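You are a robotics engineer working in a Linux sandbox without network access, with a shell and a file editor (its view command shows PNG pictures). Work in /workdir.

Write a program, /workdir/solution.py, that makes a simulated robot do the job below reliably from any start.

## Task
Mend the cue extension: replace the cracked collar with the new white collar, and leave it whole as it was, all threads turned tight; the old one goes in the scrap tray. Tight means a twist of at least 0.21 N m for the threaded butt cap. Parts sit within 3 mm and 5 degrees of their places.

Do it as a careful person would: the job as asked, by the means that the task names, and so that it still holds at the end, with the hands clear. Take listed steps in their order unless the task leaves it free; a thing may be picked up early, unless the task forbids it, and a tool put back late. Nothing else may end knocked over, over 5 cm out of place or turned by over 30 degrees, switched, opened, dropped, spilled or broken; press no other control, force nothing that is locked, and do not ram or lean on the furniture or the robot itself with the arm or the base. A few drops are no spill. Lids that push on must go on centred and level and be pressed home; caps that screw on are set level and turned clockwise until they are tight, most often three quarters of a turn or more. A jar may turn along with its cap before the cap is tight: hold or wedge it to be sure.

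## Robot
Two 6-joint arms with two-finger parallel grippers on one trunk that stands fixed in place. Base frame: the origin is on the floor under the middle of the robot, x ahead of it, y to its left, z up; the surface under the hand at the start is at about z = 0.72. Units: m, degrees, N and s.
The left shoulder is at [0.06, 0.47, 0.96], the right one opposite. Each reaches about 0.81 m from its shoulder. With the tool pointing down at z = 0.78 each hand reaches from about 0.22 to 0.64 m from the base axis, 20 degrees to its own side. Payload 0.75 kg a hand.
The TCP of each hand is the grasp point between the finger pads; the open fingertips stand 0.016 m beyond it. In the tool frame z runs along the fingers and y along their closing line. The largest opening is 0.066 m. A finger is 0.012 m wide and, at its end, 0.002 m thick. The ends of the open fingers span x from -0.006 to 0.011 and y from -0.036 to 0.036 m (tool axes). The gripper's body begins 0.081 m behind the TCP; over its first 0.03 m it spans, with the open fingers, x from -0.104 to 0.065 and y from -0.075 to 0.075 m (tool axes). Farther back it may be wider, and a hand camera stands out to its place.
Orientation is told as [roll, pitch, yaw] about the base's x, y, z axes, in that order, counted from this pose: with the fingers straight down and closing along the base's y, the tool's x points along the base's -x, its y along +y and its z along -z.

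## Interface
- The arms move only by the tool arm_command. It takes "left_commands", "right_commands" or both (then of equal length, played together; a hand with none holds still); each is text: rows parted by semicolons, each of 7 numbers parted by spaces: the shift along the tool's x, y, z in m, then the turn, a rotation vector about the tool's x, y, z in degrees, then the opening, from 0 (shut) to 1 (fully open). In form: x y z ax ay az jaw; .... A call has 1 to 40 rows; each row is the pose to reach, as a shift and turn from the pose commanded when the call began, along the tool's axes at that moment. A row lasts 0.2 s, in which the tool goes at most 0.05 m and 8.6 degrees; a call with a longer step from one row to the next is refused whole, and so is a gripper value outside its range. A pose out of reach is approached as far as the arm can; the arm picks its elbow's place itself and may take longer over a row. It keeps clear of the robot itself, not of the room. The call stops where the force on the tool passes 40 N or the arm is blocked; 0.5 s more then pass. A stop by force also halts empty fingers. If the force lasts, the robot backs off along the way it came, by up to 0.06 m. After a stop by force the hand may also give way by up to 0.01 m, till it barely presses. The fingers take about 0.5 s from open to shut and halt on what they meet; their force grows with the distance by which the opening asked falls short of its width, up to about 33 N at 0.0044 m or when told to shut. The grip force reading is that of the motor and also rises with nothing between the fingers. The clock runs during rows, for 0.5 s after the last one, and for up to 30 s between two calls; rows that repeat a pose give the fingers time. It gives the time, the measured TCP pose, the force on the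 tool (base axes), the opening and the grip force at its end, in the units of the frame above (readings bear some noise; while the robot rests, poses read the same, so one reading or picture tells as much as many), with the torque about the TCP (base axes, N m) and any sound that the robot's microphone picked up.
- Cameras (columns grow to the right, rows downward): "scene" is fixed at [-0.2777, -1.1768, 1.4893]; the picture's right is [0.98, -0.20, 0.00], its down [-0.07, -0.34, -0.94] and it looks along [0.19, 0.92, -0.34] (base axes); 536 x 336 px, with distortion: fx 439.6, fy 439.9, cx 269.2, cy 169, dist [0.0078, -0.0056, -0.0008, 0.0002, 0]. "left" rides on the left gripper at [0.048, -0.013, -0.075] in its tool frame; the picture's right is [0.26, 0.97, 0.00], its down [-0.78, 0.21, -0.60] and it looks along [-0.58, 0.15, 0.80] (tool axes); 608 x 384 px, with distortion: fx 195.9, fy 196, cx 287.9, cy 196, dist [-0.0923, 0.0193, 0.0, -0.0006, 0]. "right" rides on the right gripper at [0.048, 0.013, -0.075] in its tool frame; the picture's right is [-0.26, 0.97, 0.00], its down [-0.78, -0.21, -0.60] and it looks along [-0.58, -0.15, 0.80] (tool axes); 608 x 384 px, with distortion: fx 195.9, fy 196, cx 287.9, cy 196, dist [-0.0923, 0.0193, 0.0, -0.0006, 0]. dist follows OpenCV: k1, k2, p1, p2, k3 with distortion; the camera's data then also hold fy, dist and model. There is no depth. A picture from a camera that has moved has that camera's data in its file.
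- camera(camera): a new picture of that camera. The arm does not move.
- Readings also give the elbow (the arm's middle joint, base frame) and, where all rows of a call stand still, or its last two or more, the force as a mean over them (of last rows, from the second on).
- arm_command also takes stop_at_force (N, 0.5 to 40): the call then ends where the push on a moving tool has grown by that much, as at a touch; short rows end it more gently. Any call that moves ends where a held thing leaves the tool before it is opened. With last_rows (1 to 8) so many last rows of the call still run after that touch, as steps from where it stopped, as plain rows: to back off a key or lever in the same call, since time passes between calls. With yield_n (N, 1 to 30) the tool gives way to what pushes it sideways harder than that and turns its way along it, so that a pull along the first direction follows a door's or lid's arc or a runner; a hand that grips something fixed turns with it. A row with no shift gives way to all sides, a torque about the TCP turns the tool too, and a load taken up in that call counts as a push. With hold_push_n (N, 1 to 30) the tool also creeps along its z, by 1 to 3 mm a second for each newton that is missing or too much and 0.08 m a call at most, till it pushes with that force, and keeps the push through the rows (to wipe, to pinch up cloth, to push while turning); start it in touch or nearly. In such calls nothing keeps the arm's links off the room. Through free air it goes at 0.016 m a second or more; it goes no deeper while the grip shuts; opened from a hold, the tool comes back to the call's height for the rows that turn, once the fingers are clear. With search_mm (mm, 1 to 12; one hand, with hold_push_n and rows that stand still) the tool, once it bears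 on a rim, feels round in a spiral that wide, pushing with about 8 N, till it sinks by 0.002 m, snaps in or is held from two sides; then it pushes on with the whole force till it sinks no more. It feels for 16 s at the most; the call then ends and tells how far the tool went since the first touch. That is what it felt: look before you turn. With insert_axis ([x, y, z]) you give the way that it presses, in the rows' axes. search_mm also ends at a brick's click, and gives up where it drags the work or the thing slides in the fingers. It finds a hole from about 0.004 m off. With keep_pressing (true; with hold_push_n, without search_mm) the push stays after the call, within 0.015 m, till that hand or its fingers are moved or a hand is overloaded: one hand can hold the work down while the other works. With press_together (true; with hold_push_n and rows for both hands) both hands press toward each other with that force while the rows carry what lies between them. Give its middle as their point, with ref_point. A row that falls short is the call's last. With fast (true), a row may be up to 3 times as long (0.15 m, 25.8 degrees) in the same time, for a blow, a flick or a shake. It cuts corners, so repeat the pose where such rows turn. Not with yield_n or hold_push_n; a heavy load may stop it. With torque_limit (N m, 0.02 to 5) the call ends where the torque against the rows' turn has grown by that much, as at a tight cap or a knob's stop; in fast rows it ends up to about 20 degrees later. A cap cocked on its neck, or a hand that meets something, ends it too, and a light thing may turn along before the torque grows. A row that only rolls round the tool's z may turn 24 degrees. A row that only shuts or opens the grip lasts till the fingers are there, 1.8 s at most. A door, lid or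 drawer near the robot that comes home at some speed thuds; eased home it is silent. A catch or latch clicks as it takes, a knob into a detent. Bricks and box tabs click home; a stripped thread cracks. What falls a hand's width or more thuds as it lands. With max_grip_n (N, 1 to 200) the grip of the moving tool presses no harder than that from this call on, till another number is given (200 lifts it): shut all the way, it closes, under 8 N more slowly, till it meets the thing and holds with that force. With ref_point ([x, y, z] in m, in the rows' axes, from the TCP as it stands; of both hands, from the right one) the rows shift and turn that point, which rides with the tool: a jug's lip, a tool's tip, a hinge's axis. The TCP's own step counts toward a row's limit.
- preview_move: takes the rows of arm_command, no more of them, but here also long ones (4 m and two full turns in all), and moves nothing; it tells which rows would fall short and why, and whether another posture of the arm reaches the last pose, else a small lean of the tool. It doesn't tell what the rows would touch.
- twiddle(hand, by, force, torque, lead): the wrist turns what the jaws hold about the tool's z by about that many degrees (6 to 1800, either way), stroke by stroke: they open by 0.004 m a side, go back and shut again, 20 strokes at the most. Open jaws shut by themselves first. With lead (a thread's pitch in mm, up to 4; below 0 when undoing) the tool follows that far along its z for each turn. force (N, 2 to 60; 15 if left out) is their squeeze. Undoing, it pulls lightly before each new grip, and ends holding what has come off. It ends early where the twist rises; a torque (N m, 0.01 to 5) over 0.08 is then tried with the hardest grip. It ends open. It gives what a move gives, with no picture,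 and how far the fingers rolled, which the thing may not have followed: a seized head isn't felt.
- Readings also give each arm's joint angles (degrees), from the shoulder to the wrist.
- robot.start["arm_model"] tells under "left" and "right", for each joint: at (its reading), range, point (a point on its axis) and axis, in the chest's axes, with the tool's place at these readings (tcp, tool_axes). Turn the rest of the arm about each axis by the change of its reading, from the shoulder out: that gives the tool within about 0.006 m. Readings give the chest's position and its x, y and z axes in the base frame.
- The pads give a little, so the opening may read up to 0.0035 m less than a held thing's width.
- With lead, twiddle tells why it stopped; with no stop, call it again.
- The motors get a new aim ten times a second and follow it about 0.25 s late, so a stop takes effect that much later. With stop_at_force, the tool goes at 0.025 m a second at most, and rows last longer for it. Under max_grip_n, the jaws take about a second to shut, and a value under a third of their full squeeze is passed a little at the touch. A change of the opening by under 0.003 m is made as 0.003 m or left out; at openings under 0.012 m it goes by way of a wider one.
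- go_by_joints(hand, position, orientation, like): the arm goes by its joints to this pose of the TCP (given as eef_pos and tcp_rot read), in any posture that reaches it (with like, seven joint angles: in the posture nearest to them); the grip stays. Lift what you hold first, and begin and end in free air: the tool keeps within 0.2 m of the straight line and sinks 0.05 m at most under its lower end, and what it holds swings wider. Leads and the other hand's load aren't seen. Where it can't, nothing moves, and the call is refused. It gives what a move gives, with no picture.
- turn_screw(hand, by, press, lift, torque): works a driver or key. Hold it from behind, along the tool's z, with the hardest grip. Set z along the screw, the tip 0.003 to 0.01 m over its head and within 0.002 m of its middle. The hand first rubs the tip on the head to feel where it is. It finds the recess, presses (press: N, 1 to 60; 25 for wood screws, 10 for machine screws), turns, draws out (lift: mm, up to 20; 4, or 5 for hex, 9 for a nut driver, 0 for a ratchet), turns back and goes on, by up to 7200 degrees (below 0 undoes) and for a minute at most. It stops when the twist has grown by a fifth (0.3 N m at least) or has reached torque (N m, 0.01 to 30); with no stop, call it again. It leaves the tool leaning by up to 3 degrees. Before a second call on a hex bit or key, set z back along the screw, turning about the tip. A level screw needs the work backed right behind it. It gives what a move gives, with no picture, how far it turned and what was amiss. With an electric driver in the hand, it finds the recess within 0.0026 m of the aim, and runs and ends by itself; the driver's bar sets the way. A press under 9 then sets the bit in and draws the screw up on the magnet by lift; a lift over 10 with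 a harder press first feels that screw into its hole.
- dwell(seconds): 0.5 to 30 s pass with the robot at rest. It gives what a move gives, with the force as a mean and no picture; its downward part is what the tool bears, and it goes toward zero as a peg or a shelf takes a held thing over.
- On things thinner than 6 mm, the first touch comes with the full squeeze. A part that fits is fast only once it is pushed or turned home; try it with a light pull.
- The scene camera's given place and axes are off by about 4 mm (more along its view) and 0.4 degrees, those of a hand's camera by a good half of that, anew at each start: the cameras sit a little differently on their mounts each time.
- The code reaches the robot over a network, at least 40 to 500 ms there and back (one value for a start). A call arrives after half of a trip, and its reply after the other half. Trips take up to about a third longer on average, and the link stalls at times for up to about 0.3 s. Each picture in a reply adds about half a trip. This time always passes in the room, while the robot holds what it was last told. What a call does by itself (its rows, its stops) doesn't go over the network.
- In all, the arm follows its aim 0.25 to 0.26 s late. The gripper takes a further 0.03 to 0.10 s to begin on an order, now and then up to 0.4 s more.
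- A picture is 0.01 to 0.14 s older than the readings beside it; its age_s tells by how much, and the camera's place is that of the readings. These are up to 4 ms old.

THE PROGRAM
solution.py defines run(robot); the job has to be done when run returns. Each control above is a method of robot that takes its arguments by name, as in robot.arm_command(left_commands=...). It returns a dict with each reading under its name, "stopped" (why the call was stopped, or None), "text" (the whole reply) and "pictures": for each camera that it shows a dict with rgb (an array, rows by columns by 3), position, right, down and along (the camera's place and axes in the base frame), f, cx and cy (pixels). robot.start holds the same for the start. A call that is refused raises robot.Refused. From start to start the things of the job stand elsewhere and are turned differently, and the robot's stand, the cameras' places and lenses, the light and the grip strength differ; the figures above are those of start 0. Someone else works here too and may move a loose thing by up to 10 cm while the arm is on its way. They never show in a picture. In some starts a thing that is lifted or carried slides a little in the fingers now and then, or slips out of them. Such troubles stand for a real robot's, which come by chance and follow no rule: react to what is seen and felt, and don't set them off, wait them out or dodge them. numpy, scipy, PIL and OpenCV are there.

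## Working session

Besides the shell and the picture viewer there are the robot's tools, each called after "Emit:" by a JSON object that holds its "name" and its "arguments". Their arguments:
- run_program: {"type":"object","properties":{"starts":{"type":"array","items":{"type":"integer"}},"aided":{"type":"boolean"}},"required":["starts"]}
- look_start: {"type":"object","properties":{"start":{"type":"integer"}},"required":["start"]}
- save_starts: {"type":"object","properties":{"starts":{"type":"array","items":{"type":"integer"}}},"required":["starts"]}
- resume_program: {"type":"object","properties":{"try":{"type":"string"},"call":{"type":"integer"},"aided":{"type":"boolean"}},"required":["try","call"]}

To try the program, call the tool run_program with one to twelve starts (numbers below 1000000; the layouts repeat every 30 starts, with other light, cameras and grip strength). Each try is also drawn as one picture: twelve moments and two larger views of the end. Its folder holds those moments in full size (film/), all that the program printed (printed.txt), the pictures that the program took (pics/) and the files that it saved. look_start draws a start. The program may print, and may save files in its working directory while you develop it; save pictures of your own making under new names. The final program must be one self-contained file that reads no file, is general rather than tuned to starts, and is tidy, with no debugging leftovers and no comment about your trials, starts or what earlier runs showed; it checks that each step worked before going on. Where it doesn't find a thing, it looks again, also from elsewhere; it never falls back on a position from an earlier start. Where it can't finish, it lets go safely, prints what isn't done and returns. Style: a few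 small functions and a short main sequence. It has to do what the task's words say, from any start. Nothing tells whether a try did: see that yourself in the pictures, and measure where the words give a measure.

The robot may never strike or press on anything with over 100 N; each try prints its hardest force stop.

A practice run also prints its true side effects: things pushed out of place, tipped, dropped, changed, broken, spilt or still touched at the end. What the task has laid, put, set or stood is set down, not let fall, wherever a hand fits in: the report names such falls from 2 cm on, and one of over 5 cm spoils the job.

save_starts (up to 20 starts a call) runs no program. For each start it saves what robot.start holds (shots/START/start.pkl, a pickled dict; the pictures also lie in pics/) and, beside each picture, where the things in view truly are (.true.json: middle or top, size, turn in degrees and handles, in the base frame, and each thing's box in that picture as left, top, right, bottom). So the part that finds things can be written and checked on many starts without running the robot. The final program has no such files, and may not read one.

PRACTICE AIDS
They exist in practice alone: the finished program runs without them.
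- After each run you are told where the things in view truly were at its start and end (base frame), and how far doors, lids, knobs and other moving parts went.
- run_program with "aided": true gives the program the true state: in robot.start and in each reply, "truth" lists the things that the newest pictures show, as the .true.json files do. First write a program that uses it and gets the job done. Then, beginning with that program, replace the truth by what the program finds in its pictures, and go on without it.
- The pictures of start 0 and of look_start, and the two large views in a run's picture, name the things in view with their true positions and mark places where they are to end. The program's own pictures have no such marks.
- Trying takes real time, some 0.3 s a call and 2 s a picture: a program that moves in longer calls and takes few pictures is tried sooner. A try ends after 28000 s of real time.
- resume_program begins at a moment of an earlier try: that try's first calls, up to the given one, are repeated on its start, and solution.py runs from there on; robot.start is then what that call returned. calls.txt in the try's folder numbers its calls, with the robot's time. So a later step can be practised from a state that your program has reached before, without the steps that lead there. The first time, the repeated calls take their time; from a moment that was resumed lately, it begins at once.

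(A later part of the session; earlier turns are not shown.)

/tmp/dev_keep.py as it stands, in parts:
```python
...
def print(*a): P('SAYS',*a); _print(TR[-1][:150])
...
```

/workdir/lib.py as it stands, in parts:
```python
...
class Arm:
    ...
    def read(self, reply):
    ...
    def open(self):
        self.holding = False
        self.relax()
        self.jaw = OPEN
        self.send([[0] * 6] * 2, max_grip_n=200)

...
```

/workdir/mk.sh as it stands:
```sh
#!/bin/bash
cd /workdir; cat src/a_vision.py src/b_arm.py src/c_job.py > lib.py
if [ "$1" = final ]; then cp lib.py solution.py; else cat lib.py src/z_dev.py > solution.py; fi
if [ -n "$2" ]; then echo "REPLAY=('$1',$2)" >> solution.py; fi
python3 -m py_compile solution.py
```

View /tmp/m.png

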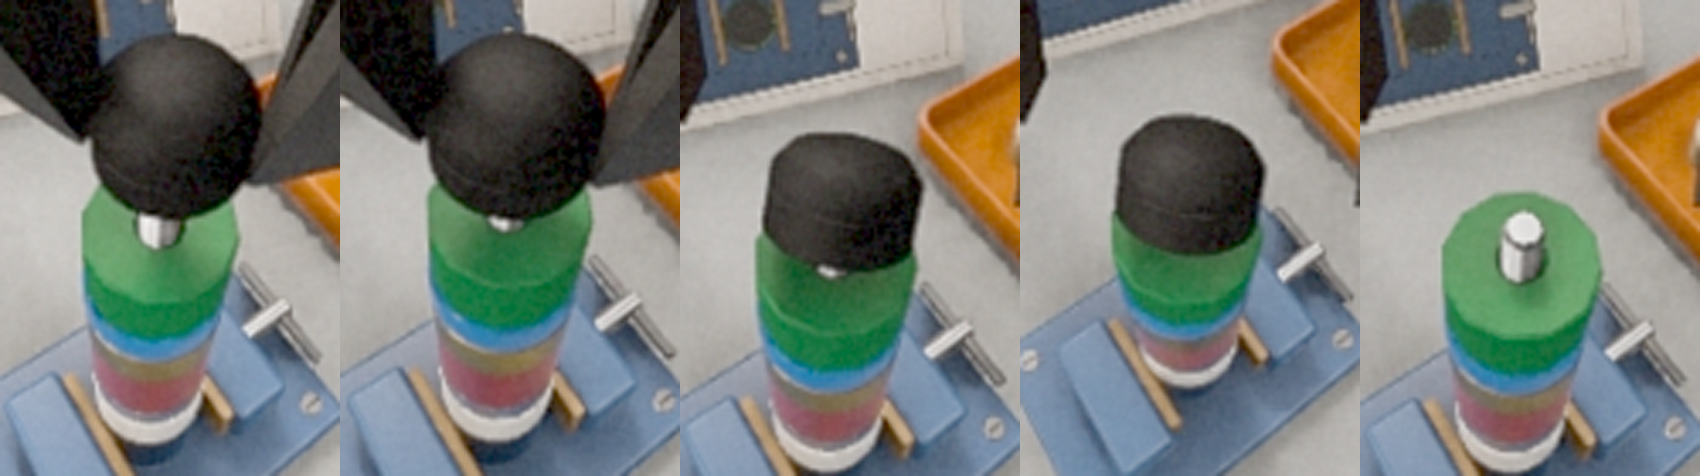

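```bash
cd /workdir; ./mk.sh; cat src/a_vision.py; ls runs | sed 's/_start.*//' | sort | uniq -c | tr '\n' ' '
```

```text
"""Mend the cue extension: strip the rod, scrap the cracked collar, rebuild with the white one.

Lengths are in metres and heights count from the table. The vise is the landmark: each picture
of it corrects the arm's readings, and the parts are found by their rims in the same pictures.
"""
from typing import NamedTuple

import cv2
import numpy as np
from scipy.ndimage import gaussian_filter1d, map_coordinates
from scipy.spatial.transform import Rotation

UP = np.array([0.0, 0.0, 1.0])
FLAT = np.array([1.0, 1.0, 0.0])
LEVEL = np.eye(3)
FINGERS_DOWN = np.diag([-1.0, 1.0, -1.0])
TABLE = 0.72
ROD_TOP = 0.156
CLEAR = 0.175  # fingertips and held parts travel at this height
PLATE_HALF = np.array([0.04, 0.06])
TRAY_HALF = np.array([0.05, 0.055])
CELL = 0.004
GRID = np.stack(np.meshgrid(np.arange(0.1, 0.8, CELL), np.arange(-0.6, 0.6, CELL), 0.0,
                            indexing="ij"), -1)[:, :, 0]
SPOTS = GRID[::3, ::3].reshape(-1, 3)
BLUE, GREEN, RED, YELLOW, BLACK, PALE, CREAM, ORANGE, MIRROR, ANY = range(10)


class Part(NamedTuple):
    name: str
    colour: int
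    seat: float  # height of its underside on the rod
    height: float
    bite: float  # the fingertips end this far above its underside
    leans: tuple = (10, 16)  # leans of the hand, in degrees, that suit it at the rod
    radius: float = 0.0158
    hole: float = 0.006


BUMPER = Part("bumper", BLACK, 0.147, 0.018, 0.003, radius=0.0136, hole=0.0)
CAP = Part("butt cap", GREEN, 0.125, 0.020, 0.004, (0,), radius=0.0155, hole=0.0053)
INLAY = Part("blue ring", BLUE, 0.115, 0.010, 0.003)
WEIGHT = Part("brass weight", YELLOW, 0.101, 0.014, 0.004)
SLEEVE = Part("red sleeve", RED, 0.073, 0.028, 0.014)
TRIM = Part("silver ring", MIRROR, 0.063, 0.010, 0.003)
OLD_COLLAR = Part("cracked collar", CREAM, 0.045, 0.018, 0.008, (22, 28, 34))
NEW_COLLAR = Part("white collar", PALE, 0.045, 0.018, 0.011)
UPPER_PARTS = (BUMPER, CAP, INLAY, WEIGHT, SLEEVE, TRIM)


class Mishap(Exception):
    """A step went wrong and may be tried again."""


class GiveUp(Exception):
    """The job cannot be finished."""


def turn(vector):
    return Rotation.from_rotvec(vector).as_matrix()


def turn_of(R):
    return Rotation.from_matrix(R).as_rotvec()


def unit(v):
    return v / np.linalg.norm(v, axis=-1, keepdims=True)


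def apart(a, b):
    """Distance as seen from above."""
    return np.linalg.norm((a - b)[..., :2], axis=-1)


def bearing(v):
    return np.degrees(np.arctan2(v[1], v[0]))


def spokes(degrees):
    a = np.radians(degrees)
    return np.stack([np.cos(a), np.sin(a), 0 * a], -1)


def lattice(*axes):
    return np.stack(np.meshgrid(*axes), -1).reshape(-1, 3)


def span(half, step):
    return np.linspace(-half, half, 2 * round(half / step) + 1)


def hand_axes(yaw, lean=0.0):
    """Tool axes with the fingers leaning from straight down toward the bearing yaw."""
    return turn(UP * np.radians(yaw)) @ turn([0, -np.radians(lean), 0]) @ FINGERS_DOWN


# ---------------------------------------------------------------- pictures

class View:
    """A picture, balanced so that the table is grey at 1, with the camera's axes and place."""

    def __init__(self, picture, R, eye):
        self.picture, self.R, self.eye = picture, R, eye
        rgb = picture["rgb"].astype("f4")
        pixels = rgb[::4, ::4].reshape(-1, 3)
        light = pixels.mean(1)
        grey = pixels[(light > 90) & (np.ptp(pixels, axis=1) < 0.3 * light)]
        self.image = rgb / (np.median(grey, 0) if len(grey) > 300 else np.float32(160))
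        h, s, v = cv2.split(cv2.cvtColor(self.image, cv2.COLOR_RGB2HSV))
        pale = (s < 0.14) & (v > 0.55)
        cream = (h > 25) & (h < 60) & (s > 0.13) & (s < 0.5) & (v > 0.4)
        self.colours = np.stack([
            (h > 190) & (h < 250) & (s > 0.22) & (v > 0.15),
            (h > 100) & (h < 170) & (s > 0.35) & (v > 0.12),
            ((h < 16) | (h > 320)) & (s > 0.3) & (v > 0.2),
            (h > 28) & (h < 60) & (s > 0.4) & (v > 0.25),
            v < 0.33,
            pale,
            np.maximum(cream, 0.5 * pale),  # glare bleaches it
            (h > 10) & (h < 30) & (s > 0.33) & (v > 0.4),
            s < 0.3], -1).astype("f4")
        soft = np.sqrt(cv2.GaussianBlur(self.image, (0, 0), 0.8))
        dv, du = np.gradient(soft, axis=(0, 1))
        self.slopes = np.stack([du * du, du * dv, dv * dv], -1).sum(2)

    def project(self, X):
        Y = (X - self.eye) @ self.R
        depth = np.maximum(Y[..., 2], 1e-6)
        x, y = np.clip(Y[..., 0] / depth, -3, 3), np.clip(Y[..., 1] / depth, -3, 3)
        k1, k2, p1, p2, k3 = self.picture["dist"]
        r2 = x * x + y * y
        gain = 1 + r2 * (k1 + r2 * (k2 + r2 * k3))
        u = x * gain + 2 * p1 * x * y + p2 * (r2 + 2 * x * x)
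        v = y * gain + p1 * (r2 + 2 * y * y) + 2 * p2 * x * y
        return np.stack([self.picture["f"] * u + self.picture["cx"],
                         self.picture["fy"] * v + self.picture["cy"]], -1)

    def sample(self, layer, pixels):
        """A layer's values at these pixels; 0 outside the picture."""
        index = np.clip(np.rint(pixels), -1, layer.shape[1::-1]).astype(int) + 1
        border = [(1, 1), (1, 1)] + [(0, 0)] * (layer.ndim - 2)
        return np.pad(layer, border)[index[..., 1], index[..., 0]]

    def plane(self, height):
        """The points of a level plane, about one for each pixel."""
        x, y = np.meshgrid(np.arange(-1.7, 1.8, 0.005), np.arange(-1.1, 1.1, 0.005))
        rays = np.stack([x.ravel(), y.ravel(), np.ones(x.size)], 1) @ self.R.T
        rays = rays[unit(rays)[:, 2] < -0.45]
        return self.eye + rays * ((height - self.eye[2]) / rays[:, 2:])

    def edges(self, pixels, normals, colour, reach):
        """Offset and weight of the edge along each normal where that colour ends."""
        steps = np.arange(-reach - 2, reach + 2.01, 0.5)
        profile = 0
        for aside in (-0.7, 0.7, 0):
            start = pixels + aside * normals[:, ::-1] * [-1, 1]
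            line = (start[:, None] + steps[:, None] * normals[:, None]).astype("f4")
            profile = profile + cv2.remap(self.image, line, None, cv2.INTER_CUBIC) / 3
        layer = np.broadcast_to(colour[:, None], line.shape[:2])
        share = map_coordinates(self.colours, [line[..., 1], line[..., 0], layer], order=1)
        ends = np.where(colour[:, None] == ANY, 1, np.clip(share[:, 1:-7] - share[:, 7:-1], 0, 1))
        slope = 2 * np.linalg.norm(gaussian_filter1d(profile, 1.0, axis=1, order=1), axis=2)
        middle = slope[:, 4:-4]
        score = middle * ends * (middle >= slope[:, 3:-5]) * (middle >= slope[:, 5:-3])
        best = score.argmax(1) + 4
        a, b, c = (slope[np.arange(len(best)), best + k] for k in (-1, 0, 1))
        offset = steps[best] + 0.25 * (a - c) / np.minimum(a - 2 * b + c, -1e-6)
        return offset, np.clip(score.max(1) / 0.08, 0, 1) ** 2

    def likeness(self, part, places, R=LEVEL):
        """From 0 to 1, how well the part's colour and rims are seen at each of these places."""
        toward = unit(((self.eye - places) @ R) * FLAT)[:, None]

        def arc(which, radius, z, degrees):
            s = spokes(degrees)
            out = s[:, :1] * toward[which] + s[:, 1:2] * np.cross(UP, toward[which])
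            return self.project(places[which, None] + (radius * out + z * UP) @ R.T)

        top = part.height - (0.0004 if part.hole else 0.005)
        faces = [arc(slice(None), 0.0105, top, np.arange(30, 360, 60)),
                 arc(slice(None), part.radius, part.height / 2, np.array([-40, 0, 40]))]
        tint = self.sample(self.colours[..., part.colour], np.hstack(faces)).mean(1)
        kept = tint > 0.2
        near = top if part.colour == MIRROR else 0.0004  # a mirror's side looks like the table
        rims = [arc(kept, part.radius - 0.0003, top, np.linspace(80, 280, 11)),
                arc(kept, part.radius - 0.0003, near, np.linspace(-80, 80, 7))]
        if part.hole:
            rims.append(arc(kept, part.hole, top, np.linspace(-45, 360, 10)))
        a, b = np.moveaxis(unit(np.hstack([r[:, 2:] - r[:, :-2] for r in rims]) + 1e-9), -1, 0)
        slopes = self.sample(self.slopes, np.hstack([r[:, 1:-1] for r in rims]))
        across, along = (np.sqrt(np.abs((slopes * np.stack(w, -1)).sum(-1)))
                         for w in ([b * b, -2 * a * b, a * a], [a * a, 2 * a * b, b * b]))
        score = np.zeros(len(places))
        rim = np.maximum(across - 1.5 * along, 0)
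        score[kept] = (0.8 * np.minimum(rim / 0.025, 1) + 0.2 * np.tanh(rim / 0.08)).mean(1)
        return score * np.minimum(tint / 0.4, 1)

    def pinpoint(self, part, places):
        """The part's exact place near these, and from 0 to 1 how well it is seen there."""
        best = places[self.likeness(part, places).argmax()]
        _, place, share, _ = self.fit(part_shape(part), LEVEL, best, 0.002, 0.01, (4, 3, 2, 2, 2))
        score = self.likeness(part, place + lattice(*[span(0.001, 0.0005)] * 3)).max()
        return place, (score + share) / 2

    def stands_free(self, place):
        """Whether the ground round the place is light, unlike that of the leaflet's drawings."""
        around = self.project(place + 0.028 * spokes(np.arange(0, 360, 15)))
        return self.sample(self.colours, around)[:, [BLUE, BLACK]].max(1).mean() < 0.45

    def boxes(self, colour, half, height):
        """Poses of the upright rectangles of that colour and size, the likeliest first."""
        seen = self.sample(np.dstack([self.colours[..., colour], 1 - self.colours[..., BLACK]]),
                           self.project(GRID + height * UP))
        evidence = (2 * seen[..., 0] - 1) * seen[..., 1]
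        patch = GRID[:51, :51] - GRID[25, 25]
        turns = [turn(UP * np.radians(yaw)) for yaw in range(-90, 90, 6)]
        scores = []
        for R in turns:
            margin = (np.abs(patch @ R)[..., :2] - half).max(-1)
            inside, around = margin < 0, (margin > 0.004) & (margin < 0.02)
            scores.append(cv2.filter2D(evidence, -1, inside / inside.sum() - around / around.sum()))
        scores, found = np.array(scores), []
        while scores.max() > 0.75 and len(found) < 4:
            k, i, j = np.unravel_index(scores.argmax(), scores.shape)
            found.append((turns[k], GRID[i, j]))
            scores[:, apart(GRID, GRID[i, j]) < 0.04] = 0
        return found

    def tray(self):
        """The scrap tray's pose, if it is plainly seen from near by, or None."""
        floor = lattice(span(0.044, 0.004), span(0.048, 0.004), 0.014)
        for R, p in self.boxes(ORANGE, TRAY_HALF, 0.014):
            orange = self.sample(self.colours[..., ORANGE], self.project(p + floor @ R.T))
            if orange.mean() > 0.45 and apart(p, self.eye) < 0.35:
                return R, p
        return None

    def room(self):
        """For each of the spots, the radius of the bare table that is seen round it."""
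        smooth = np.sqrt(self.slopes[..., 0] + self.slopes[..., 2]) < 0.02
        bare = (self.colours[..., PALE] > 0) & smooth & (self.image.mean(2) < 1.3)
        bare = cv2.erode(cv2.medianBlur(bare.astype("u1"), 3), np.ones((3, 3), "u1"))
        cells = cv2.distanceTransform(self.sample(bare, self.project(GRID)), cv2.DIST_L2, 5)
        return CELL * cells[::3, ::3].ravel()

    def fit(self, shape, R, p, shift, tilt, reaches=(8, 8, 6, 4, 3, 2, 2, 2)):
        """Pull a shape's outline onto the edges: pose, share of the outline met, information."""
        prior = np.diag(1 / np.repeat([shift, np.radians(tilt)], 3) ** 2)
        moved = np.zeros(6)
        for reach in reaches:
            X, tangent, outward, colour = shape((self.eye - p) @ R)
            X = X @ R.T + p
            pixels = self.project(X)
            shown = ((pixels > 3) & (pixels < np.array(self.image.shape[1::-1]) - 4)).all(1)
            if shown.sum() < 15:
                return R, p, 0.0, None
            D = np.stack([(self.project(X + 1e-5 * e) - pixels) / 1e-5 for e in LEVEL], -1)
            normal = unit(np.einsum("nij,nj->ni", D, tangent @ R.T) + 1e-9)[:, ::-1] * [-1, 1]
            normal *= np.sign(np.einsum("ni,nij,nj->n", normal, D, outward @ R.T))[:, None]
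            G = np.einsum("ni,nij->nj", normal, D)
            J = np.hstack([G, np.cross(X - p, G)])[shown]
            offset, weight = self.edges(pixels[shown], normal[shown], colour[shown], reach)
            met = (weight > 0.1) & (np.abs(offset) < 1)
            weight = weight / (1 + (4 * offset / reach) ** 2) / (0.2 * reach) ** 2
            information = J.T @ (weight[:, None] * J)
            step = np.linalg.solve(information + prior, J.T @ (weight * offset) - prior @ moved)
            moved += step
            p, R = p + step[:3], turn(step[3:]) @ R
        return R, p, met.sum() / max(len(met), 0.7 * len(X)), information


# ---------------------------------------------------------------- shapes
# A shape maps the eye's place to outline points, their tangents, outward ways and colours.

def gather(strokes):
    """Join strokes of (points, tangent, outward, visible, colour), keeping what is visible."""
    columns = zip(*[(X, X * 0 + T, X * 0 + N, np.broadcast_to(seen, len(X)), np.full(len(X), c))
                    for X, T, N, seen, c in strokes])
    X, T, N, seen, colour = (np.concatenate(column) for column in columns)
    return X[seen], T[seen], N[seen], colour[seen]


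def hole_rim(centre, radius, colour, count):
    out = spokes(np.arange(count) * 360 / count)
    return centre + radius * out, np.cross(UP, out), -out, True, colour


def hidden(X, eye):
    """Which points lie behind the vise's jaws or behind the stack."""
    ray = eye - X
    a, b = ([-0.024, -0.04, 0] - X) / ray, ([0.024, 0.04, 0.042] - X) / ray
    by_jaws = np.maximum(a, b).min(1) > np.maximum(np.minimum(a, b).max(1), 0.008)
    nearest = -(X * ray)[:, :2].sum(1) / (ray[:, :2] ** 2).sum(1)
    nearest = np.clip(nearest, 0, (ROD_TOP - X[:, 2]) / ray[:, 2])
    return by_jaws | (apart(X, -nearest[:, None] * ray) < 0.018)


def vise_shape(stack):
    """The vise's plate and screws, and the coloured parts among those of the stack."""
    def shape(eye):
        half, strokes = PLATE_HALF - 0.0001, []
        for a, b in ((0, 1), (1, 0)):
            for sign in (-1, 1):
                out, along = sign * LEVEL[b], LEVEL[a]
                facing = eye @ out > half[b]
                X = out * half[b] + np.outer(np.linspace(-0.84, 0.84, 14) * half[a], along)
                X[:, 2] = 0.0005 if facing else 0.00825
                strokes.append((X, along, out + (-UP if facing else UP), True, BLUE))
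                screw = np.array([0.0299 * sign, 0.0499 * (2 * a - 1), 0.0116])
                strokes.append(hole_rim(screw, 0.00345, BLUE, 8))
        strokes = [(X, T, N, ~hidden(X, eye), c) for X, T, N, _, c in strokes]
        out, distance = spokes(np.arange(0, 360, 15)), np.hypot(*eye[:2])
        for part in set(stack) & {BUMPER, CAP, INLAY, WEIGHT, SLEEVE}:
            r, ring, colour = part.radius, part.radius * out + part.seat * UP, part.colour
            front = out @ eye > r + 0.003
            if part is BUMPER:
                strokes.append((ring + 0.012 * UP, np.cross(UP, out), out, ~front, colour))
                continue
            strokes.append((ring, np.cross(UP, out), -UP, front, colour))
            spread = np.degrees(np.arccos(min(r / distance, 1)))
            heights = np.outer(part.seat + np.linspace(0.25, 0.75, 4) * part.height, UP)
            for side in spokes(bearing(eye) + np.array([-spread, spread])):
                strokes.append((r * side + heights, UP, side, distance > 1.3 * r, colour))
        return gather(strokes)
    return shape


def part_shape(part):
    """A part's silhouette and the rim of its hole; the origin is under its middle."""
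    r, h, bevel = part.radius, part.height, 0.0003 if part is CAP else 0.0008
    profile = [(r - bevel, 0), (r, bevel), (r, h - bevel), (r - bevel, h)]
    if part is BUMPER:
        profile[2:] = [(r, 0.011), (0.0125, 0.014), (0.0095, 0.0165), (0.005, h)]
    elif part.colour == MIRROR:
        profile = [(r - bevel / 2, h - bevel / 2)]
    X = np.vstack([radius * spokes(np.arange(0, 360, 6)) + z * UP for radius, z in profile])

    def shape(eye):
        Y = (X - eye) @ np.linalg.svd([h / 2 * UP - eye])[2].T
        flat = 1000 * Y[:, 1:] / Y[:, :1]
        hull = cv2.convexHull(flat.astype("f4"), returnPoints=False)[:, 0]
        hull = np.r_[hull, hull[0]]
        length = np.r_[0, np.cumsum(np.linalg.norm(np.diff(flat[hull], axis=0), axis=1))]
        marks = np.arange(40) / 40 * length[-1]
        k = np.searchsorted(length, marks, "right") - 1
        tangent = X[hull[k + 1]] - X[hull[k]]
        points = X[hull[k]] + tangent * ((marks - length[k]) / np.diff(length)[k])[:, None]
        strokes = [(points, tangent, points - X.mean(0), True, ANY)]
        return gather(strokes + [hole_rim(h * UP, part.hole, ANY, 16)] * (part.hole > 0))
    return shape


def finger_shape(width):
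    """The ends of the open fingers, in the tool's axes."""
    outer, outer_way = np.array([[8.63, 2.66, 16], [4.08, 8.47, -20]]) / 1000
    inner, inner_way = np.array([[-0.9, -0.15, 16], [-7.33, 2.05, -20]]) / 1000
    up, across = np.linspace(0.1, 1, 8)[:, None], np.linspace(0.2, 0.8, 4)[:, None]
    end = (outer - inner) * LEVEL[0]
    lines = [(outer + up * outer_way, outer_way, [1, 0, 0]),
             (inner + up * inner_way, inner_way, [-1, -1, 0]),
             (inner + across * end, end, [0, -1, 1])]
    return lambda eye: gather([((X + [0, width / 2, 0]) * m, T * m, N * m, True, BLACK)
                               for m in np.array([[1, 1, 1], [1, -1, 1]]) for X, T, N in lines])


def find_vise(view, stack, near=None):
    """The vise's pose in the view and the fit's information, or None."""
    best, best_score = None, 0.36
    for box in view.boxes(BLUE, PLATE_HALF, 0.008):
        for rough in ((4, (14, 14, 12, 10, 8, 6)), (0.3, (10, 10, 8, 8))):
            R, p, _, _ = view.fit(vise_shape(stack), *box, 0.02, *rough)
            R, p, share, information = view.fit(vise_shape(stack), R, p, 0.02, 4)
            score = share - 10 * (1 - R[2, 2])
            if score > best_score and abs(p[2]) < 0.06 and (near is None or apart(p, near) < 0.1):
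                best, best_score = (R, p, information), score
    return best


      1 003       1 004       1 005       2 006       1 007       1 008       1 009       1 010       1 011       4 012       4 013       4 014       1 015       4 016      12 017      12 018      12 019      12 020       2 021       1 022      12 023       1 024      12 025       4 026      12 027      12 028      12 029 
```

Emit:
{"name": "run_program", "arguments": {"starts": [7248], "aided": true}}

```text
start 7248: the program ran to its end; ended at 851 s after 604 calls; force stops 0; side effects: none; picture: runs/030_start7248/film.png
truly, at the start (base frame, m): white collar middle [0.329, 0.15, 0.729], turned -63.0 degrees; silver trim ring middle [0.415, 0.06, 0.788], turned -90.0 degrees; red wooden sleeve middle [0.415, 0.06, 0.807], turned -90.0 degrees; brass balance weight middle [0.415, 0.06, 0.828], turned -90.0 degrees; blue inlay ring middle [0.415, 0.06, 0.84], turned -90.0 degrees; threaded butt cap middle [0.415, 0.06, 0.855], turned -90.0 degrees; push-on bumper middle [0.415, 0.06, 0.876], turned -90.0 degrees; cracked collar middle [0.415, 0.06, 0.774], turned -90.0 degrees; scrap tray top [0.455, -0.1, 0.724], turned -90.0 degrees; orange scrap tray middle [0.455, -0.1, 0.732], turned -90.0 degrees
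truly, at the end (base frame, m): threaded butt cap middle [0.415, 0.06, 0.855], turned -131.0 degrees; push-on bumper middle [0.415, 0.06, 0.876], turned -119.0 degrees; cracked collar middle [0.462, -0.092, 0.733], turned -124.0 degrees; scrap tray top [0.455, -0.1, 0.724], turned -90.0 degrees; red tape gun middle [0.364, 0.465, 0.749], turned 0.0 degrees; orange scrap tray middle [0.455, -0.1, 0.732], turned -90.0 degrees
truly, parts that move: brown carton right top flap turns from 90 (shut) to 0 (open) degrees: -0 at the start, -0 to -0 on the way, -0 at the end; brown carton back wall turns from 90 (shut) to 0 (open) degrees: 178 at the start, 178 to 178 on the way, 178 at the end; brown carton back top flap turns from 90 (shut) to 0 (open) degrees: 0 at the start, 0 to 0 on the way, 0 at the end; brown carton back bottom flap turns from 90 (shut) to 0 (open) degrees: 0 at the start, 0 to 0 on the way, 0 at the end; brown carton right wall turns from 90 (shut) to 0 (open) degrees: 2 at the start, 2 to 2 on the way, 2 at the end
#603 SAYS The cue extension is mended.
```

```bash
cd /workdir; awk '/PUT_ON bumper/{f=1} f' runs/030_start7248/trace.txt | cut -c1-170; echo; for f in runs/0{1,2}*/trace.txt; do awk -v F=$f '/PUT_ON bumper/{n++; f=1} f&&/since the first/{s=s" SEARCH"} f&&/slide_on/{k++; g=1} g&&/ spot/{sp=sp" "$0; g=0} END{print F, n, k, s, sp}' $f; done | sed 's/runs.//; s/.trace.txt//' | cut -c1-200 | tail -100
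```

```text
#532 PUT_ON bumper
#534  spot [413.05 180.94   4.03] 1.00 1.00  TRUE [422. 185.   0.] t0
#537  measure [411.92 181.88   0.81] 1.00 1.00  TRUE [422. 185.   0.] t0
#539  measure [411.48 182.18   0.27] 1.00 1.00  TRUE [422. 185.   0.] t0
#542   settle x3 [ 1.19  0.1  -0.13]
#543   shut 0.026
#543  grasped [ 5.21 -0.   18.66] q [ 37.  37. 102.   2.  31.  -1.]
#545  hold [ 4.53  0.05 20.79] lean 10.0 0.85 at [414.   181.53  26.31]  TRUE [423. 186.  28.] t0
#545 slide_on left lean 10.0
#548  hold [ 4.55  0.07 20.68] lean 10.0 0.80 at [408.39  57.41 175.01]  TRUE [415.  63. 177.] t0
#550   settle x2 [-0.17  0.24  0.51]
#551  hold [ 5.33 -0.25 19.22] lean 10.0 0.88 at [406.8   55.48 165.58]  TRUE [414.  60. 166.] t0
#554   settle x3 [ 0.42 -0.55  0.68]
#555   press z 173.8 [ 2.69 -2.76  5.9 ] F 9.3
#556   STOP stopped in row 3 (left hand): it sank and bears again, or is held from two sides; the commanded pose is now th ['the left tool went since the first touch: [0.
#557   press z 168.2 [ 2.19 -2.6   2.31] F 0.6
#559 PUT_ON bumper
#562  spot [407.86  54.74 152.52] 0.78 0.57  TRUE [418.  56. 151.] t34
#562 press_home left lean 10.0
#565   shut 0.0
#568   settle x3 [-1.24 -0.24  0.45]
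#570   bear [411.01  52.05 185.75] [11.8, -13.8, 0.2]
#570   press z 185.7 [ 0.37  0.17 -0.25] F 0.2
#571   bear [411.52  51.52 185.77] [11.8, -13.5, 3.9]
#571   press z 185.8 [ 0.87 -0.35  3.77] F 3.9
#572   bear [411.64  51.49 185.79] [6.6, -5.3, 14.8]
#572   press z 185.8 [ 1.   -0.39  7.79] F 14.8
#573   bear [411.53  52.78 185.74] [9.2, -11.4, 8.7]
#574   bear [412.94  59.7  183.42] [-5.6, 7.2, 16.9]
#575   bear [414.61  64.07 181.56] [4.6, -5.2, 10.8]
#576   bear [421.68  82.04 160.62] [3.6, 1.1, 10.2]
#577   bear [422.97  96.99 129.91] [2.7, -1.5, 4.0]
#578   bear [422.45 107.44 103.56] [7.7, -4.8, 14.8]
#579   bear [431.51 113.06  99.51] [-3.9, 7.1, 32.8]
#583  measure [407.87  52.96 149.66] 1.00 0.85  TRUE [415.  57. 151.] t24
#583 PUT_ON bumper
#585  spot [408.35  52.73 149.59] 0.99 0.80  TRUE [415.  57. 151.] t24
#585 press_home left lean 10.0
#588   shut 0.0
#590   settle x2 [0.88 0.59 0.8 ]
#592   bear [411.81  51.76 184.21] [4.3, -4.8, -2.1]
#592   press z 184.2 [ 1.17 -0.12 -1.79] F -2.1
#593   bear [411.94  51.71 184.01] [2.3, -1.5, 7.2]
#593   press z 184.0 [ 1.29 -0.17  2.01] F 7.2
#594   HEARD snap
#594   bear [412.91  55.15 178.93] [-6.3, 6.4, 6.6]
#597 PUT_ON bumper
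#599  spot [407.29  55.49 148.03] 0.99 0.93  TRUE [415.  60. 147.] t0
#599 SCRAP cracked collar
#601  spot [453.87 -94.66   5.68] 0.99 0.86  TRUE [462. -92.   4.] t0
#603  tray [ 452. -108.    0.] 0.0
#603 SAYS The cue extension is mended.

014_start34    
014_start50    
014_start83 3 1   #679  spot [512.17 129.45 147.  ] 1.00 0.97  TRUE [515. 110. 149.] t0
014_start89 3 1   #602  spot [ 464.74 -183.78  147.  ] 1.00 0.90  TRUE [ 477. -181.  149.] t0
016_start113 3 1   #617  spot [512.69 129.67 148.57] 1.00 0.97  TRUE [515. 110. 149.] t0
016_start44 4 1   #637  spot [465.33  64.12 148.99] 0.99 0.93  TRUE [465.  60. 149.] t0
016_start64 3 1   #612  spot [428.29  75.55 148.6 ] 0.99 1.00  TRUE [415.  60. 149.] t0
016_start80 3 1   #632  spot [421.48 -28.28 149.24] 1.00 0.97  TRUE [415. -40. 149.] t0
017_start121 5 1   #564  spot [427.96 -45.32 148.61] 1.00 0.97  TRUE [415. -40. 149.] t0
017_start122 3 1   #537  spot [425.81  68.34 147.34] 0.99 0.93  TRUE [415.  60. 149.] t0
017_start123 3 1   #500  spot [466.43 162.97 148.72] 0.99 0.95  TRUE [465. 160. 149.] t0
017_start126 3 1   #544  spot [405.6   38.68 149.11] 1.00 0.95  TRUE [415.  60. 149.] t0
017_start127 3 1  SEARCH  #532  spot [461.27 178.03 148.54] 0.99 0.93  TRUE [465. 160. 149.] t0
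017_start128 3 1   #604  spot [408.6   69.69 149.52] 0.99 0.95  TRUE [415.  60. 149.] t0
017_start129 3 1   #491  spot [464.2  111.97 147.87] 0.98 0.93  TRUE [465. 110. 149.] t0
017_start130 3 1  SEARCH  #510  spot [468.2  107.15 148.63] 0.98 0.78  TRUE [467. 108. 151.] t21
017_start131 3 1   #492  spot [459.92 107.51 147.76] 0.98 0.88  TRUE [465. 110. 149.] t0
017_start132 3 1  SEARCH  #510  spot [470.04  96.17 147.44] 0.99 0.93  TRUE [465. 110. 149.] t0
017_start133 4 1   #558  spot [478.16 110.38 148.68] 0.99 1.00  TRUE [465. 110. 149.] t0
017_start136 3 1  SEARCH  #569  spot [427.6   60.86 149.44] 1.00 0.95  TRUE [415.  60. 149.] t0
018_start150 3 1  SEARCH  #524  spot [405.03 -42.   149.5 ] 0.99 0.93  TRUE [415. -40. 149.] t0
018_start155 3 1   #529  spot [410.86  49.58 149.09] 0.99 0.95  TRUE [415.  60. 149.] t0
018_start165 3 1  SEARCH  #567  spot [398.41 -39.12 149.33] 1.00 0.95  TRUE [415. -40. 149.] t0
018_start167 3 1  SEARCH  #513  spot [467.64 122.01 148.14] 0.99 0.93  TRUE [465. 110. 149.] t0
018_start168 3 1   #539  spot [407.13  55.5  148.73] 0.99 0.97  TRUE [415.  60. 149.] t0
018_start169 3 1   #545  spot [397.    48.55 148.12] 0.99 0.97  TRUE [415.  60. 149.] t0
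018_start171 3 1   #492  spot [472.08  94.95 148.98] 0.99 0.93  TRUE [465. 110. 149.] t0
018_start172 3 1  SEARCH  #514  spot [415.86  62.03 147.79] 0.99 0.90  TRUE [415.  59. 149.] t0
018_start174 3 1  SEARCH  #538  spot [418.76  77.27 148.76] 0.99 0.95  TRUE [415.  60. 149.] t0
018_start175 3 1   #541  spot [416.45  64.2  148.79] 1.00 0.95  TRUE [415.  60. 149.] t0
018_start178 3 1  SEARCH  #546  spot [416.43  59.73 148.95] 0.98 0.65  TRUE [417.  58. 151.] t22
018_start179 3 1  SEARCH  #545  spot [ 464.59 -183.47  148.79] 1.00 0.95  TRUE [ 478. -180.  149.] t0
021_start3095 3 1  SEARCH  #542  spot [411.2   48.92 148.31] 0.99 0.97  TRUE [415.  60. 149.] t0
021_start3189 3 1   #532  spot [465.43 111.8  148.67] 0.99 0.93  TRUE [465. 110. 149.] t0
026_start5039 3 1   #515  spot [ 465.9  -183.53  148.04] 0.99 0.90 
026_start5041 3 1  SEARCH  #497  spot [427.37 -45.53 149.27] 1.00 0.93 
026_start5108 3 1   #599  spot [409.41  69.15 148.  ] 0.99 0.93 
026_start5145 4 1   #536  spot [399.01 -40.11 148.  ] 1.00 0.93 
027_start5009 3 1  SEARCH  #512  spot [ 465.23 -184.61  149.19] 1.00 0.93 
027_start5063 3 1   #541  spot [512.75 129.24 147.83] 0.99 0.93 
027_start5180 3 1  SEARCH  #545  spot [422.01 -27.41 148.85] 1.00 0.97 
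027_start5401    
027_start5431 3 1   #503  spot [427.73 -44.87 148.91] 1.00 0.95 
027_start5460 3 1  SEARCH  #488  spot [406.77 -39.81 150.21] 0.97 0.60 
027_start5494 3 1   #602  spot [429.05  75.96 148.68] 0.99 0.95 
027_start5526 3 1   #560  spot [406.94  37.99 148.48] 0.99 0.97 
027_start5566 3 1   #538  spot [428.62  60.   148.79] 0.99 0.97 
027_start5599 3 1   #510  spot [397.18  46.92 148.25] 0.99 0.95 
027_start5634 3 1  SEARCH  #514  spot [418.86  74.94 148.41] 0.99 0.97 
027_start5668 3 1  SEARCH  #529  spot [412.92  61.75 148.71] 1.00 1.00 
028_start5401 3 1   #526  spot [428.02 -43.33 147.96] 0.99 0.97 
028_start5494 3 1   #537  spot [428.84  75.53 148.87] 0.99 0.95 
028_start6001 3 1  SEARCH  #539  spot [428.66 -45.42 149.4 ] 1.00 0.97 
028_start6031 3 1   #500  spot [428.3  -44.8  148.19] 1.00 0.90 
028_start6060 3 1   #502  spot [405.18 -41.79 149.19] 1.00 0.90 
028_start6105 3 1  SEARCH  #528  spot [395.88 -36.89 149.06] 1.00 0.95 
028_start6140 3 1  SEARCH  #529  spot [420.42 -28.06 149.29] 1.00 0.95 
028_start6158 3 1  SEARCH  #585  spot [410.64  66.84 150.54] 0.84 0.60 
028_start6199 3 1   #545  spot [396.18  47.18 148.7 ] 0.99 0.95 
028_start6239 3 1   #529  spot [ 467.2  -183.43  148.69] 0.99 0.78 
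028_start6263 3 1   #537  spot [513.32 128.81 148.34] 0.99 0.95 
028_start6284 3 1   #554  spot [464.92  65.56 149.22] 1.00 0.90 
```

```bash
cd /workdir; cat > dev/catch.py <<'E'
import re,glob,sys,numpy as np
num=lambda s:np.array([float(x) for x in re.findall(r'-?\d+\.?\d*',s)])
rows={}
for f in sorted(sum([glob.glob('runs/%s_*/trace.txt'%r) for r in sys.argv[2:]],[])):
    L=open(f).read().split('\n'); part=None
    for i,l in enumerate(L):
        if 'PUT_ON' in l: part=l.split('PUT_ON ')[1]
        if ' vise (' in l: rod=num(l.split('vise')[1])[:2]
        if 'slide_on' in l:
            side=l.split()[2]; d=rod-[60,470 if side=='left' else -470]; d/=np.linalg.norm(d); t=np.array([-d[1],d[0]])
            j=i; st=None; hold=[]
            while j<len(L) and ' press ' not in L[j]:
                if 'settle' in L[j]: st=num(L[j].split('[')[1])
                if ' hold ' in L[j]: hold.append(num(L[j].split('[')[1].split(']')[0]))
                j+=1
            if j>=len(L) or st is None: continue
            m=num(L[j].split('[')[1].split(']')[0]); F=float(L[j].split('F')[-1]); s='since the first' in L[j+1]
            rows.setdefault(part,[]).append((f[5:-10],side[0],st[:2]@d,st[:2]@t,st[2],m[:2]@d,m[:2]@t,m[2],F,s,*(hold[-1]-hold[0])[[0,2]],hold[-1][0],hold[-1][2]))
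for p,r in rows.items():
    a=np.array([x[2:] for x in r],float); free=a[:,7]==0
    print(p,len(a),'search',int(a[:,7].sum()),'free mean',a[free].mean(0).round(1),'sd',a[free].std(0).round(1)[:7])
for x in rows.get(sys.argv[1],[]): print('%-14s %s'%x[:2],' '.join('%5.1f'%v for v in x[2:]))
E
python3 dev/catch.py bumper 017 018 021 026 027 028 030
```

```text
white collar 55 search 3 free mean [ 0.   0.  -0.3  0.1 -0.   0.5  3.3  0.  -0.   0.   5.9 27.1] sd [0.4 0.5 0.9 0.8 0.8 1.6 0.9]
silver ring 55 search 8 free mean [ 0.  -0.1 -0.3  0.1  0.   0.5  3.2  0.  -0.1  0.2  4.5 19.1] sd [0.4 0.4 1.  0.7 0.6 1.6 0.9]
red sleeve 54 search 5 free mean [-0.  -0.1 -0.2  0.1  0.   0.6  3.4  0.  -0.   0.   6.2 29.7] sd [0.4 0.4 1.  0.7 0.7 1.6 0.8]
brass weight 56 search 7 free mean [ 0.1  0.1 -0.1  0.  -0.1  0.6  2.9  0.   0.   0.1  4.6 19.9] sd [0.4 0.4 0.9 0.7 0.8 1.5 1. ]
blue ring 54 search 2 free mean [-0.   0.  -0.2  0.  -0.   0.4  3.4  0.  -0.   0.   4.3 18.9] sd [0.4 0.4 1.1 0.7 0.6 1.5 0.8]
butt cap 54 search 5 free mean [ 0.2  0.1  0.2  0.1  0.   0.7  3.2  0.   0.  -0.   3.6 20.2] sd [0.4 0.4 1.2 0.5 0.4 1.9 1.5]
bumper 54 search 23 free mean [ 0.1 -0.  -0.   0.   0.   1.3  5.1  0.   0.6 -1.3  4.2 19.3] sd [0.4 0.5 1.2 0.7 0.3 1.5 2.3]
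017_start121   r  -0.0   0.6  -1.7  -0.1   0.2   0.2   5.8   0.0   0.7  -1.4   1.4  17.0
017_start122   l   0.6  -0.1   0.4  -0.2   0.2   0.6   3.7   0.0   0.7  -1.4   3.3  19.9
017_start123   l   0.5  -0.0   2.0   0.1   0.1   0.4   6.5   0.0   0.8  -1.6   3.3  19.2
017_start126   l   0.5   0.3  -0.8   0.6  -0.1  -0.0   9.9   0.0   0.5  -1.2   7.2  21.4
017_start127   l  -1.0   0.0  -0.7   0.5  -0.5   5.8   7.0   1.0   0.4  -0.9   3.9  19.1
017_start128   l  -0.4  -0.6  -0.2  -1.0  -0.6   0.7   6.2   0.0   0.9  -1.6   4.1  20.3
017_start129   l  -0.4  -0.3  -1.4   0.1   0.3   1.3   3.0   0.0   0.8  -1.6   6.9  21.6
017_start130   l   0.2  -0.5  -1.1   1.4  -0.0   5.2  10.0   1.0   0.6  -1.2   3.2  20.1
017_start131   l   0.1   0.5   2.0   0.3   0.1   1.5   3.7   0.0   0.4  -0.8   7.4  20.1
017_start132   l  -0.1  -0.3   0.0   0.7  -0.4   6.2  10.3   1.0   0.8  -1.6   3.4  18.2
017_start133   l   0.0  -0.2   1.2  -0.5  -0.2   1.0   3.4   0.0   0.7  -1.5   4.8  17.6
017_start136   l   0.4  -0.1   0.9   3.7   0.1   6.2   8.5   1.0   0.6  -1.3   3.1  22.2
018_start150   r  -0.1   0.5   0.5   1.5   0.2   5.4   7.0   1.0   0.4  -0.9   4.5  19.6
018_start155   l  -0.2   0.3  -0.8  -0.3  -0.4   2.2   4.7   0.0   0.6  -1.2   4.5  19.6
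018_start165   r   0.8  -0.0   0.4   2.3  -0.6   6.3   8.2   1.0   0.5  -0.7   4.0  20.0
018_start167   l   0.7   0.3  -0.5   2.1  -0.4   6.2  10.6   1.0   0.7  -1.5   5.5  18.8
018_start168   l  -0.6   0.2  -1.8  -0.2   0.1   2.9   5.1   0.0   0.8  -1.5   3.1  17.9
018_start169   l   0.0   0.5   0.8   0.5   0.3   2.2   4.1   0.0   0.6  -1.2   4.0  20.6
018_start171   l   0.4   0.3  -0.8  -0.5  -0.5   2.8   3.8   0.0   0.1  -0.2   3.8  18.4
018_start172   l  -0.8   0.0  -0.0   1.4   0.1   6.0   9.2   1.0   0.7  -1.5   3.2  19.1
018_start174   l  -0.4  -0.5  -0.6   2.7  -0.2   5.8   7.4   1.0   0.7  -1.3   3.3  20.5
018_start175   l   0.3   0.2   1.4  -0.4  -0.1   0.9   3.7   0.0   0.6  -1.2   4.5  18.7
018_start178   l   0.1  -0.6   1.7   2.2  -0.6   5.0   9.1   1.0   0.6  -1.3   4.2  18.3
018_start179   r   0.1  -0.1   0.4   1.9   0.0   6.1   9.0   1.0   0.6  -1.3   4.9  21.4
021_start3095  l  -0.6   0.5  -1.1   1.4  -0.0   5.8   9.4   1.0   0.9  -1.8   4.4  20.5
021_start3189  l  -0.4   0.0   0.8  -0.4   0.0  -0.0   3.5   0.0   0.8  -1.6   3.2  19.8
026_start5039  r  -0.1  -0.7  -0.8   0.0  -0.2   0.9   4.1   0.0   0.6  -1.2   3.2  19.5
026_start5041  r  -0.3   0.0  -1.2   2.3  -0.1   5.8   7.2   1.0   0.7  -1.6   3.9  18.9
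026_start5108  l  -0.5  -0.7  -2.0  -0.3  -0.3   0.8   3.9   0.0   0.4  -0.9   1.6  18.1
026_start5145  r  -0.0   0.6  -0.2   0.3   0.3   3.3   3.8   0.0   0.9  -1.9   4.3  17.8
027_start5009  r   0.4  -0.7  -0.1   2.5  -0.7   6.6   9.1   1.0   0.6  -1.4   5.3  21.1
027_start5063  l   0.1  -0.5   0.1  -0.6   0.5  -0.5   3.5   0.0   0.5  -1.2   5.4  19.1
027_start5180  r  -0.5  -0.4  -0.1   2.0  -0.2   6.4   7.2   1.0   0.8  -1.8   5.6  20.9
027_start5431  r  -0.3   0.0   1.5   0.1  -0.4   0.1   4.3   0.0   0.5  -1.2   5.6  19.9
027_start5460  r  -0.3   0.0   1.2   1.3  -0.1   6.8   5.8   1.0   0.9  -1.9   4.7  19.9
027_start5494  l   0.6  -0.9   1.0   0.2  -0.1   2.3   2.9   0.0   0.7  -1.4   4.3  20.1
027_start5526  l  -0.3  -0.5  -0.7  -0.5   0.1   0.1   3.2   0.0   0.7  -1.6   6.1  19.9
027_start5566  l  -0.0   0.1   0.1   0.6   0.1   1.0   5.3   0.0   0.7  -1.6   6.6  20.8
027_start5599  l   0.4   0.3  -1.1   1.3   0.6   5.0   9.9   0.0   0.9  -1.5   3.8  19.1
027_start5634  l   0.5  -0.2   0.1   0.3  -0.1   6.3   8.7   1.0   0.7  -1.3   3.4  19.2
027_start5668  l  -0.7   0.5  -0.1   1.4   0.6   5.9   8.7   1.0   0.9  -1.7   3.1  19.5
028_start5401  r   0.2  -0.2   0.5  -0.3  -0.2   0.2   3.7   0.0   0.6  -1.2   3.5  18.9
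028_start5494  l   0.5  -0.0   1.9   0.4  -0.0  -0.5   9.7   0.0   0.4  -1.0   2.4  17.0
028_start6001  r   0.3   0.7  -0.3   1.5   0.1   5.6   9.1   1.0   0.7  -1.3   5.5  19.4
028_start6031  r  -0.3   0.0  -1.2  -0.7   0.3   0.7   4.0   0.0   0.6  -1.4   4.5  18.9
028_start6060  r   0.7   0.3   0.4  -0.5  -0.1   0.9   3.5   0.0   0.5  -1.0   3.5  18.9
028_start6105  r  -0.2  -0.6  -0.9   1.6  -0.5   6.0  10.1   1.0   0.6  -1.2   3.3  16.4
028_start6140  r   0.8   0.2   0.5   2.1   0.3   5.5  10.0   1.0   0.5  -1.0   5.1  18.4
028_start6158  l   0.0   0.9  -0.6   1.9   0.6   6.9   8.2   1.0   0.7  -1.6   6.3  19.2
028_start6199  l   0.2  -0.4  -0.1   1.3   0.9   4.6   9.5   0.0   0.8  -1.7   4.0  18.2
028_start6239  r  -0.2  -0.7  -1.6   2.2  -0.3   4.5  10.1   0.0   0.6  -1.0   1.8  17.7
028_start6263  l   0.2   1.0   0.9  -0.9  -0.1  -0.1   3.8   0.0   0.6  -1.2   3.3  21.4
028_start6284  l   0.6   0.2  -0.6   0.2   0.3   0.9   6.6   0.0   0.5  -1.0   3.3  20.1
030_start7248  l   0.7  -0.0   0.7   3.8   0.3   5.9   9.3   1.0   0.8  -1.5   5.3  19.2
```

```bash
cd /workdir; cat > dev/bias.py <<'E'
import re,glob,sys,numpy as np
num=lambda s:np.array([float(x) for x in re.findall(r'-?\d+\.?\d*',s)])
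rows={}; caught={}
for f in sorted(sum([glob.glob('runs/%s_*/trace.txt'%r) for r in sys.argv[1:]],[])):
    L=open(f).read().split('\n'); part=None; true=None
    for l in L:
        if 'spot' in l and 'TRUE' in l and num(l.split('TRUE')[1])[2]>100: true=num(l.split('TRUE')[1])[:2]; break
    for i,l in enumerate(L):
        if 'PUT_ON' in l: part=l.split('PUT_ON ')[1]
        if ' vise (' in l: rod=num(l.split('vise')[1])[:2]
        if 'slide_on' in l:
            side=l.split()[2]; d=rod-[60,470 if side=='left' else -470]; d/=np.linalg.norm(d); t=np.array([-d[1],d[0]])
            j=i; h=[]
            while j<len(L) and ' press ' not in L[j]:
                if ' hold ' in L[j] and 'TRUE' in L[j] and true is not None:
                    e=num(L[j].split(' at ')[1])[:3]; T=num(L[j].split('TRUE')[1])[:3]
                    x=(e[:2]-rod)-(T[:2]-true); h+= [x@d,x@t,e[2]-T[2]]
                j+=1
            if len(h)==6: rows.setdefault(part,[]).append(h)
            if j+1<len(L) and 'since the first' in L[j+1]:
                m=num(L[j].split('[')[1].split(']')[0]); w=num(L[j+1].split('first touch')[1])[:3]*1e3
                m2=num(L[j+2].split('[')[1].split(']')[0]) if ' press ' in L[j+2] else np.zeros(3)
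                caught.setdefault(part,[]).append([m[:2]@d,m[:2]@t,m[2],w[:2]@d,w[:2]@t,w[2],m2[:2]@d,m2[:2]@t,m2[2]])
for p,r in rows.items(): print(p,len(r),np.mean(r,0).round(2),np.std(r,0).round(2))
for p,r in caught.items(): print('caught',p,len(r),np.mean(r,0).round(1),np.std(r,0).round(1))
E
python3 dev/bias.py 016 017 018 021 026 027 028 030; grep -h -A3 "TAKE_OFF bumper" runs/028_start6001/trace.txt | head -5; grep -h "shut" runs/028_start6001/trace.txt | tr '\n' ' '; grep -n "max_grip\|shut(" runs/00[3-9]*/solution.py runs/01[0-2]*/solution.py | cut -c1-170 | head -40
```

```text
white collar 31 [-0.31  0.31 -0.82 -0.2   0.38 -0.94] [0.38 0.4  0.39 0.48 0.35 0.46]
silver ring 31 [-0.26  0.23 -0.86 -0.37  0.34 -0.77] [0.5  0.33 0.73 0.71 0.31 0.71]
red sleeve 31 [-0.08  0.22 -1.38 -0.08  0.25 -1.14] [0.49 0.35 0.56 0.43 0.27 0.36]
brass weight 31 [-0.29  0.14 -0.79 -0.34  0.15 -0.8 ] [0.4  0.37 0.36 0.45 0.28 0.38]
blue ring 31 [-0.26  0.17 -1.1  -0.19  0.29 -1.15] [0.41 0.26 0.49 0.44 0.31 0.4 ]
butt cap 31 [ 0.59  0.33 -3.13  0.42  0.29 -2.81] [0.4  0.53 0.65 0.49 0.42 0.65]
bumper 31 [ 0.42  0.17 -1.95 -0.67 -0.06 -0.68] [0.64 0.29 0.62 0.48 0.37 0.53]
caught brass weight 8 [  1.8  -0.1   6.   -0.9   0.3 -37.5   0.3   0.    0.2] [ 1.1  0.5  0.4  1.4  0.5 17.3  1.   0.4  0.9]
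caught butt cap 6 [  1.9  -0.1   5.9  -1.    0.2 -21.    0.6  -0.1  -1.2] [0.3 0.4 0.6 0.4 0.4 9.1 0.4 0.4 1.4]
caught red sleeve 6 [  1.7   0.    5.6  -0.7   0.3 -32.8   0.    0.5  -0.1] [ 0.8  0.7  0.2  0.8  0.3 11.3  0.7  0.6  0.4]
caught blue ring 3 [  1.9   0.5   5.7  -0.5  -0.3 -35.1   0.6  -0.2   3. ] [0.5 0.8 0.3 0.4 0.2 0.5 0.3 0.2 2.4]
caught white collar 3 [  2.1  -0.4   6.2  -1.6   0.3 -43.8  -0.1   0.2  -0.9] [0.7 0.5 0.4 0.8 0.3 6.5 0.5 0.3 0.7]
caught silver ring 8 [  1.4   0.    6.2  -0.9  -0.  -38.4   0.   -0.    1.1] [0.6 0.7 0.8 0.6 0.7 3.9 0.9 0.6 1.4]
caught bumper 23 [ 1.8 -0.1  6.  -0.   0.  -7.   1.5  0.   1.1] [0.8 0.4 0.5 2.  0.4 1.8 1.5 0.4 1.5]
#40 TAKE_OFF bumper
#42  spot [428.55 -44.94 147.78] 1.00 0.95 
#45  measure [428.58 -44.94 147.76] 1.00 0.95 
#47  measure [428.55 -45.04 147.55] 0.99 0.93 
--
#50   shut 0.0265 #77   shut 0.0308 #86   shut 0.0308 #95   shut 0.0303 #103   shut 0.0296 #112   shut 0.0296 #138   shut 0.0298 #164   shut 0.0299 #190   shut 0.0296 #216   shut 0.0296 #241   shut 0.0296 #272   shut 0.0301 #313   shut 0.0308 #345   shut 0.0296 #376   shut 0.0299 #404   shut 0.0308 #432   shut 0.0298 #458   shut 0.0308 #469   shut 0.0304 #480   shut 0.0296 #489   shut 0.0296 #497   shut 0.0299 #519   shut 0.0262 #542   shut 0.0 runs/009_start86/solution.py:543:    def shut(self):
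runs/009_start86/solution.py:907:        arm.shut()
runs/012_start30/solution.py:555:    def shut(self, force=200, holding=True):
runs/012_start30/solution.py:557:        self.send([[0] * 6] * 2, max_grip_n=force)
runs/012_start30/solution.py:563:        self.send([[0] * 6] * 2, max_grip_n=200)
runs/012_start30/solution.py:921:        arm.shut(12 if part is BUMPER and not self.on_rod(self.places[part]) else 200)
runs/012_start30/solution.py:996:        arm.shut(holding=False)
runs/012_start45/solution.py:555:    def shut(self, force=200, holding=True):
runs/012_start45/solution.py:557:        self.send([[0] * 6] * 2, max_grip_n=force)
runs/012_start45/solution.py:563:        self.send([[0] * 6] * 2, max_grip_n=200)
runs/012_start45/solution.py:921:        arm.shut(12 if part is BUMPER and not self.on_rod(self.places[part]) else 200)
runs/012_start45/solution.py:996:        arm.shut(holding=False)
runs/012_start53/solution.py:555:    def shut(self, force=200, holding=True):
runs/012_start53/solution.py:557:        self.send([[0] * 6] * 2, max_grip_n=force)
runs/012_start53/solution.py:563:        self.send([[0] * 6] * 2, max_grip_n=200)
runs/012_start53/solution.py:921:        arm.shut(12 if part is BUMPER and not self.on_rod(self.places[part]) else 200)
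runs/012_start53/solution.py:996:        arm.shut(holding=False)
runs/012_start59/solution.py:555:    def shut(self, force=200, holding=True):
runs/012_start59/solution.py:557:        self.send([[0] * 6] * 2, max_grip_n=force)
runs/012_start59/solution.py:563:        self.send([[0] * 6] * 2, max_grip_n=200)
runs/012_start59/solution.py:921:        arm.shut(12 if part is BUMPER and not self.on_rod(self.places[part]) else 200)
runs/012_start59/solution.py:996:        arm.shut(holding=False)
```

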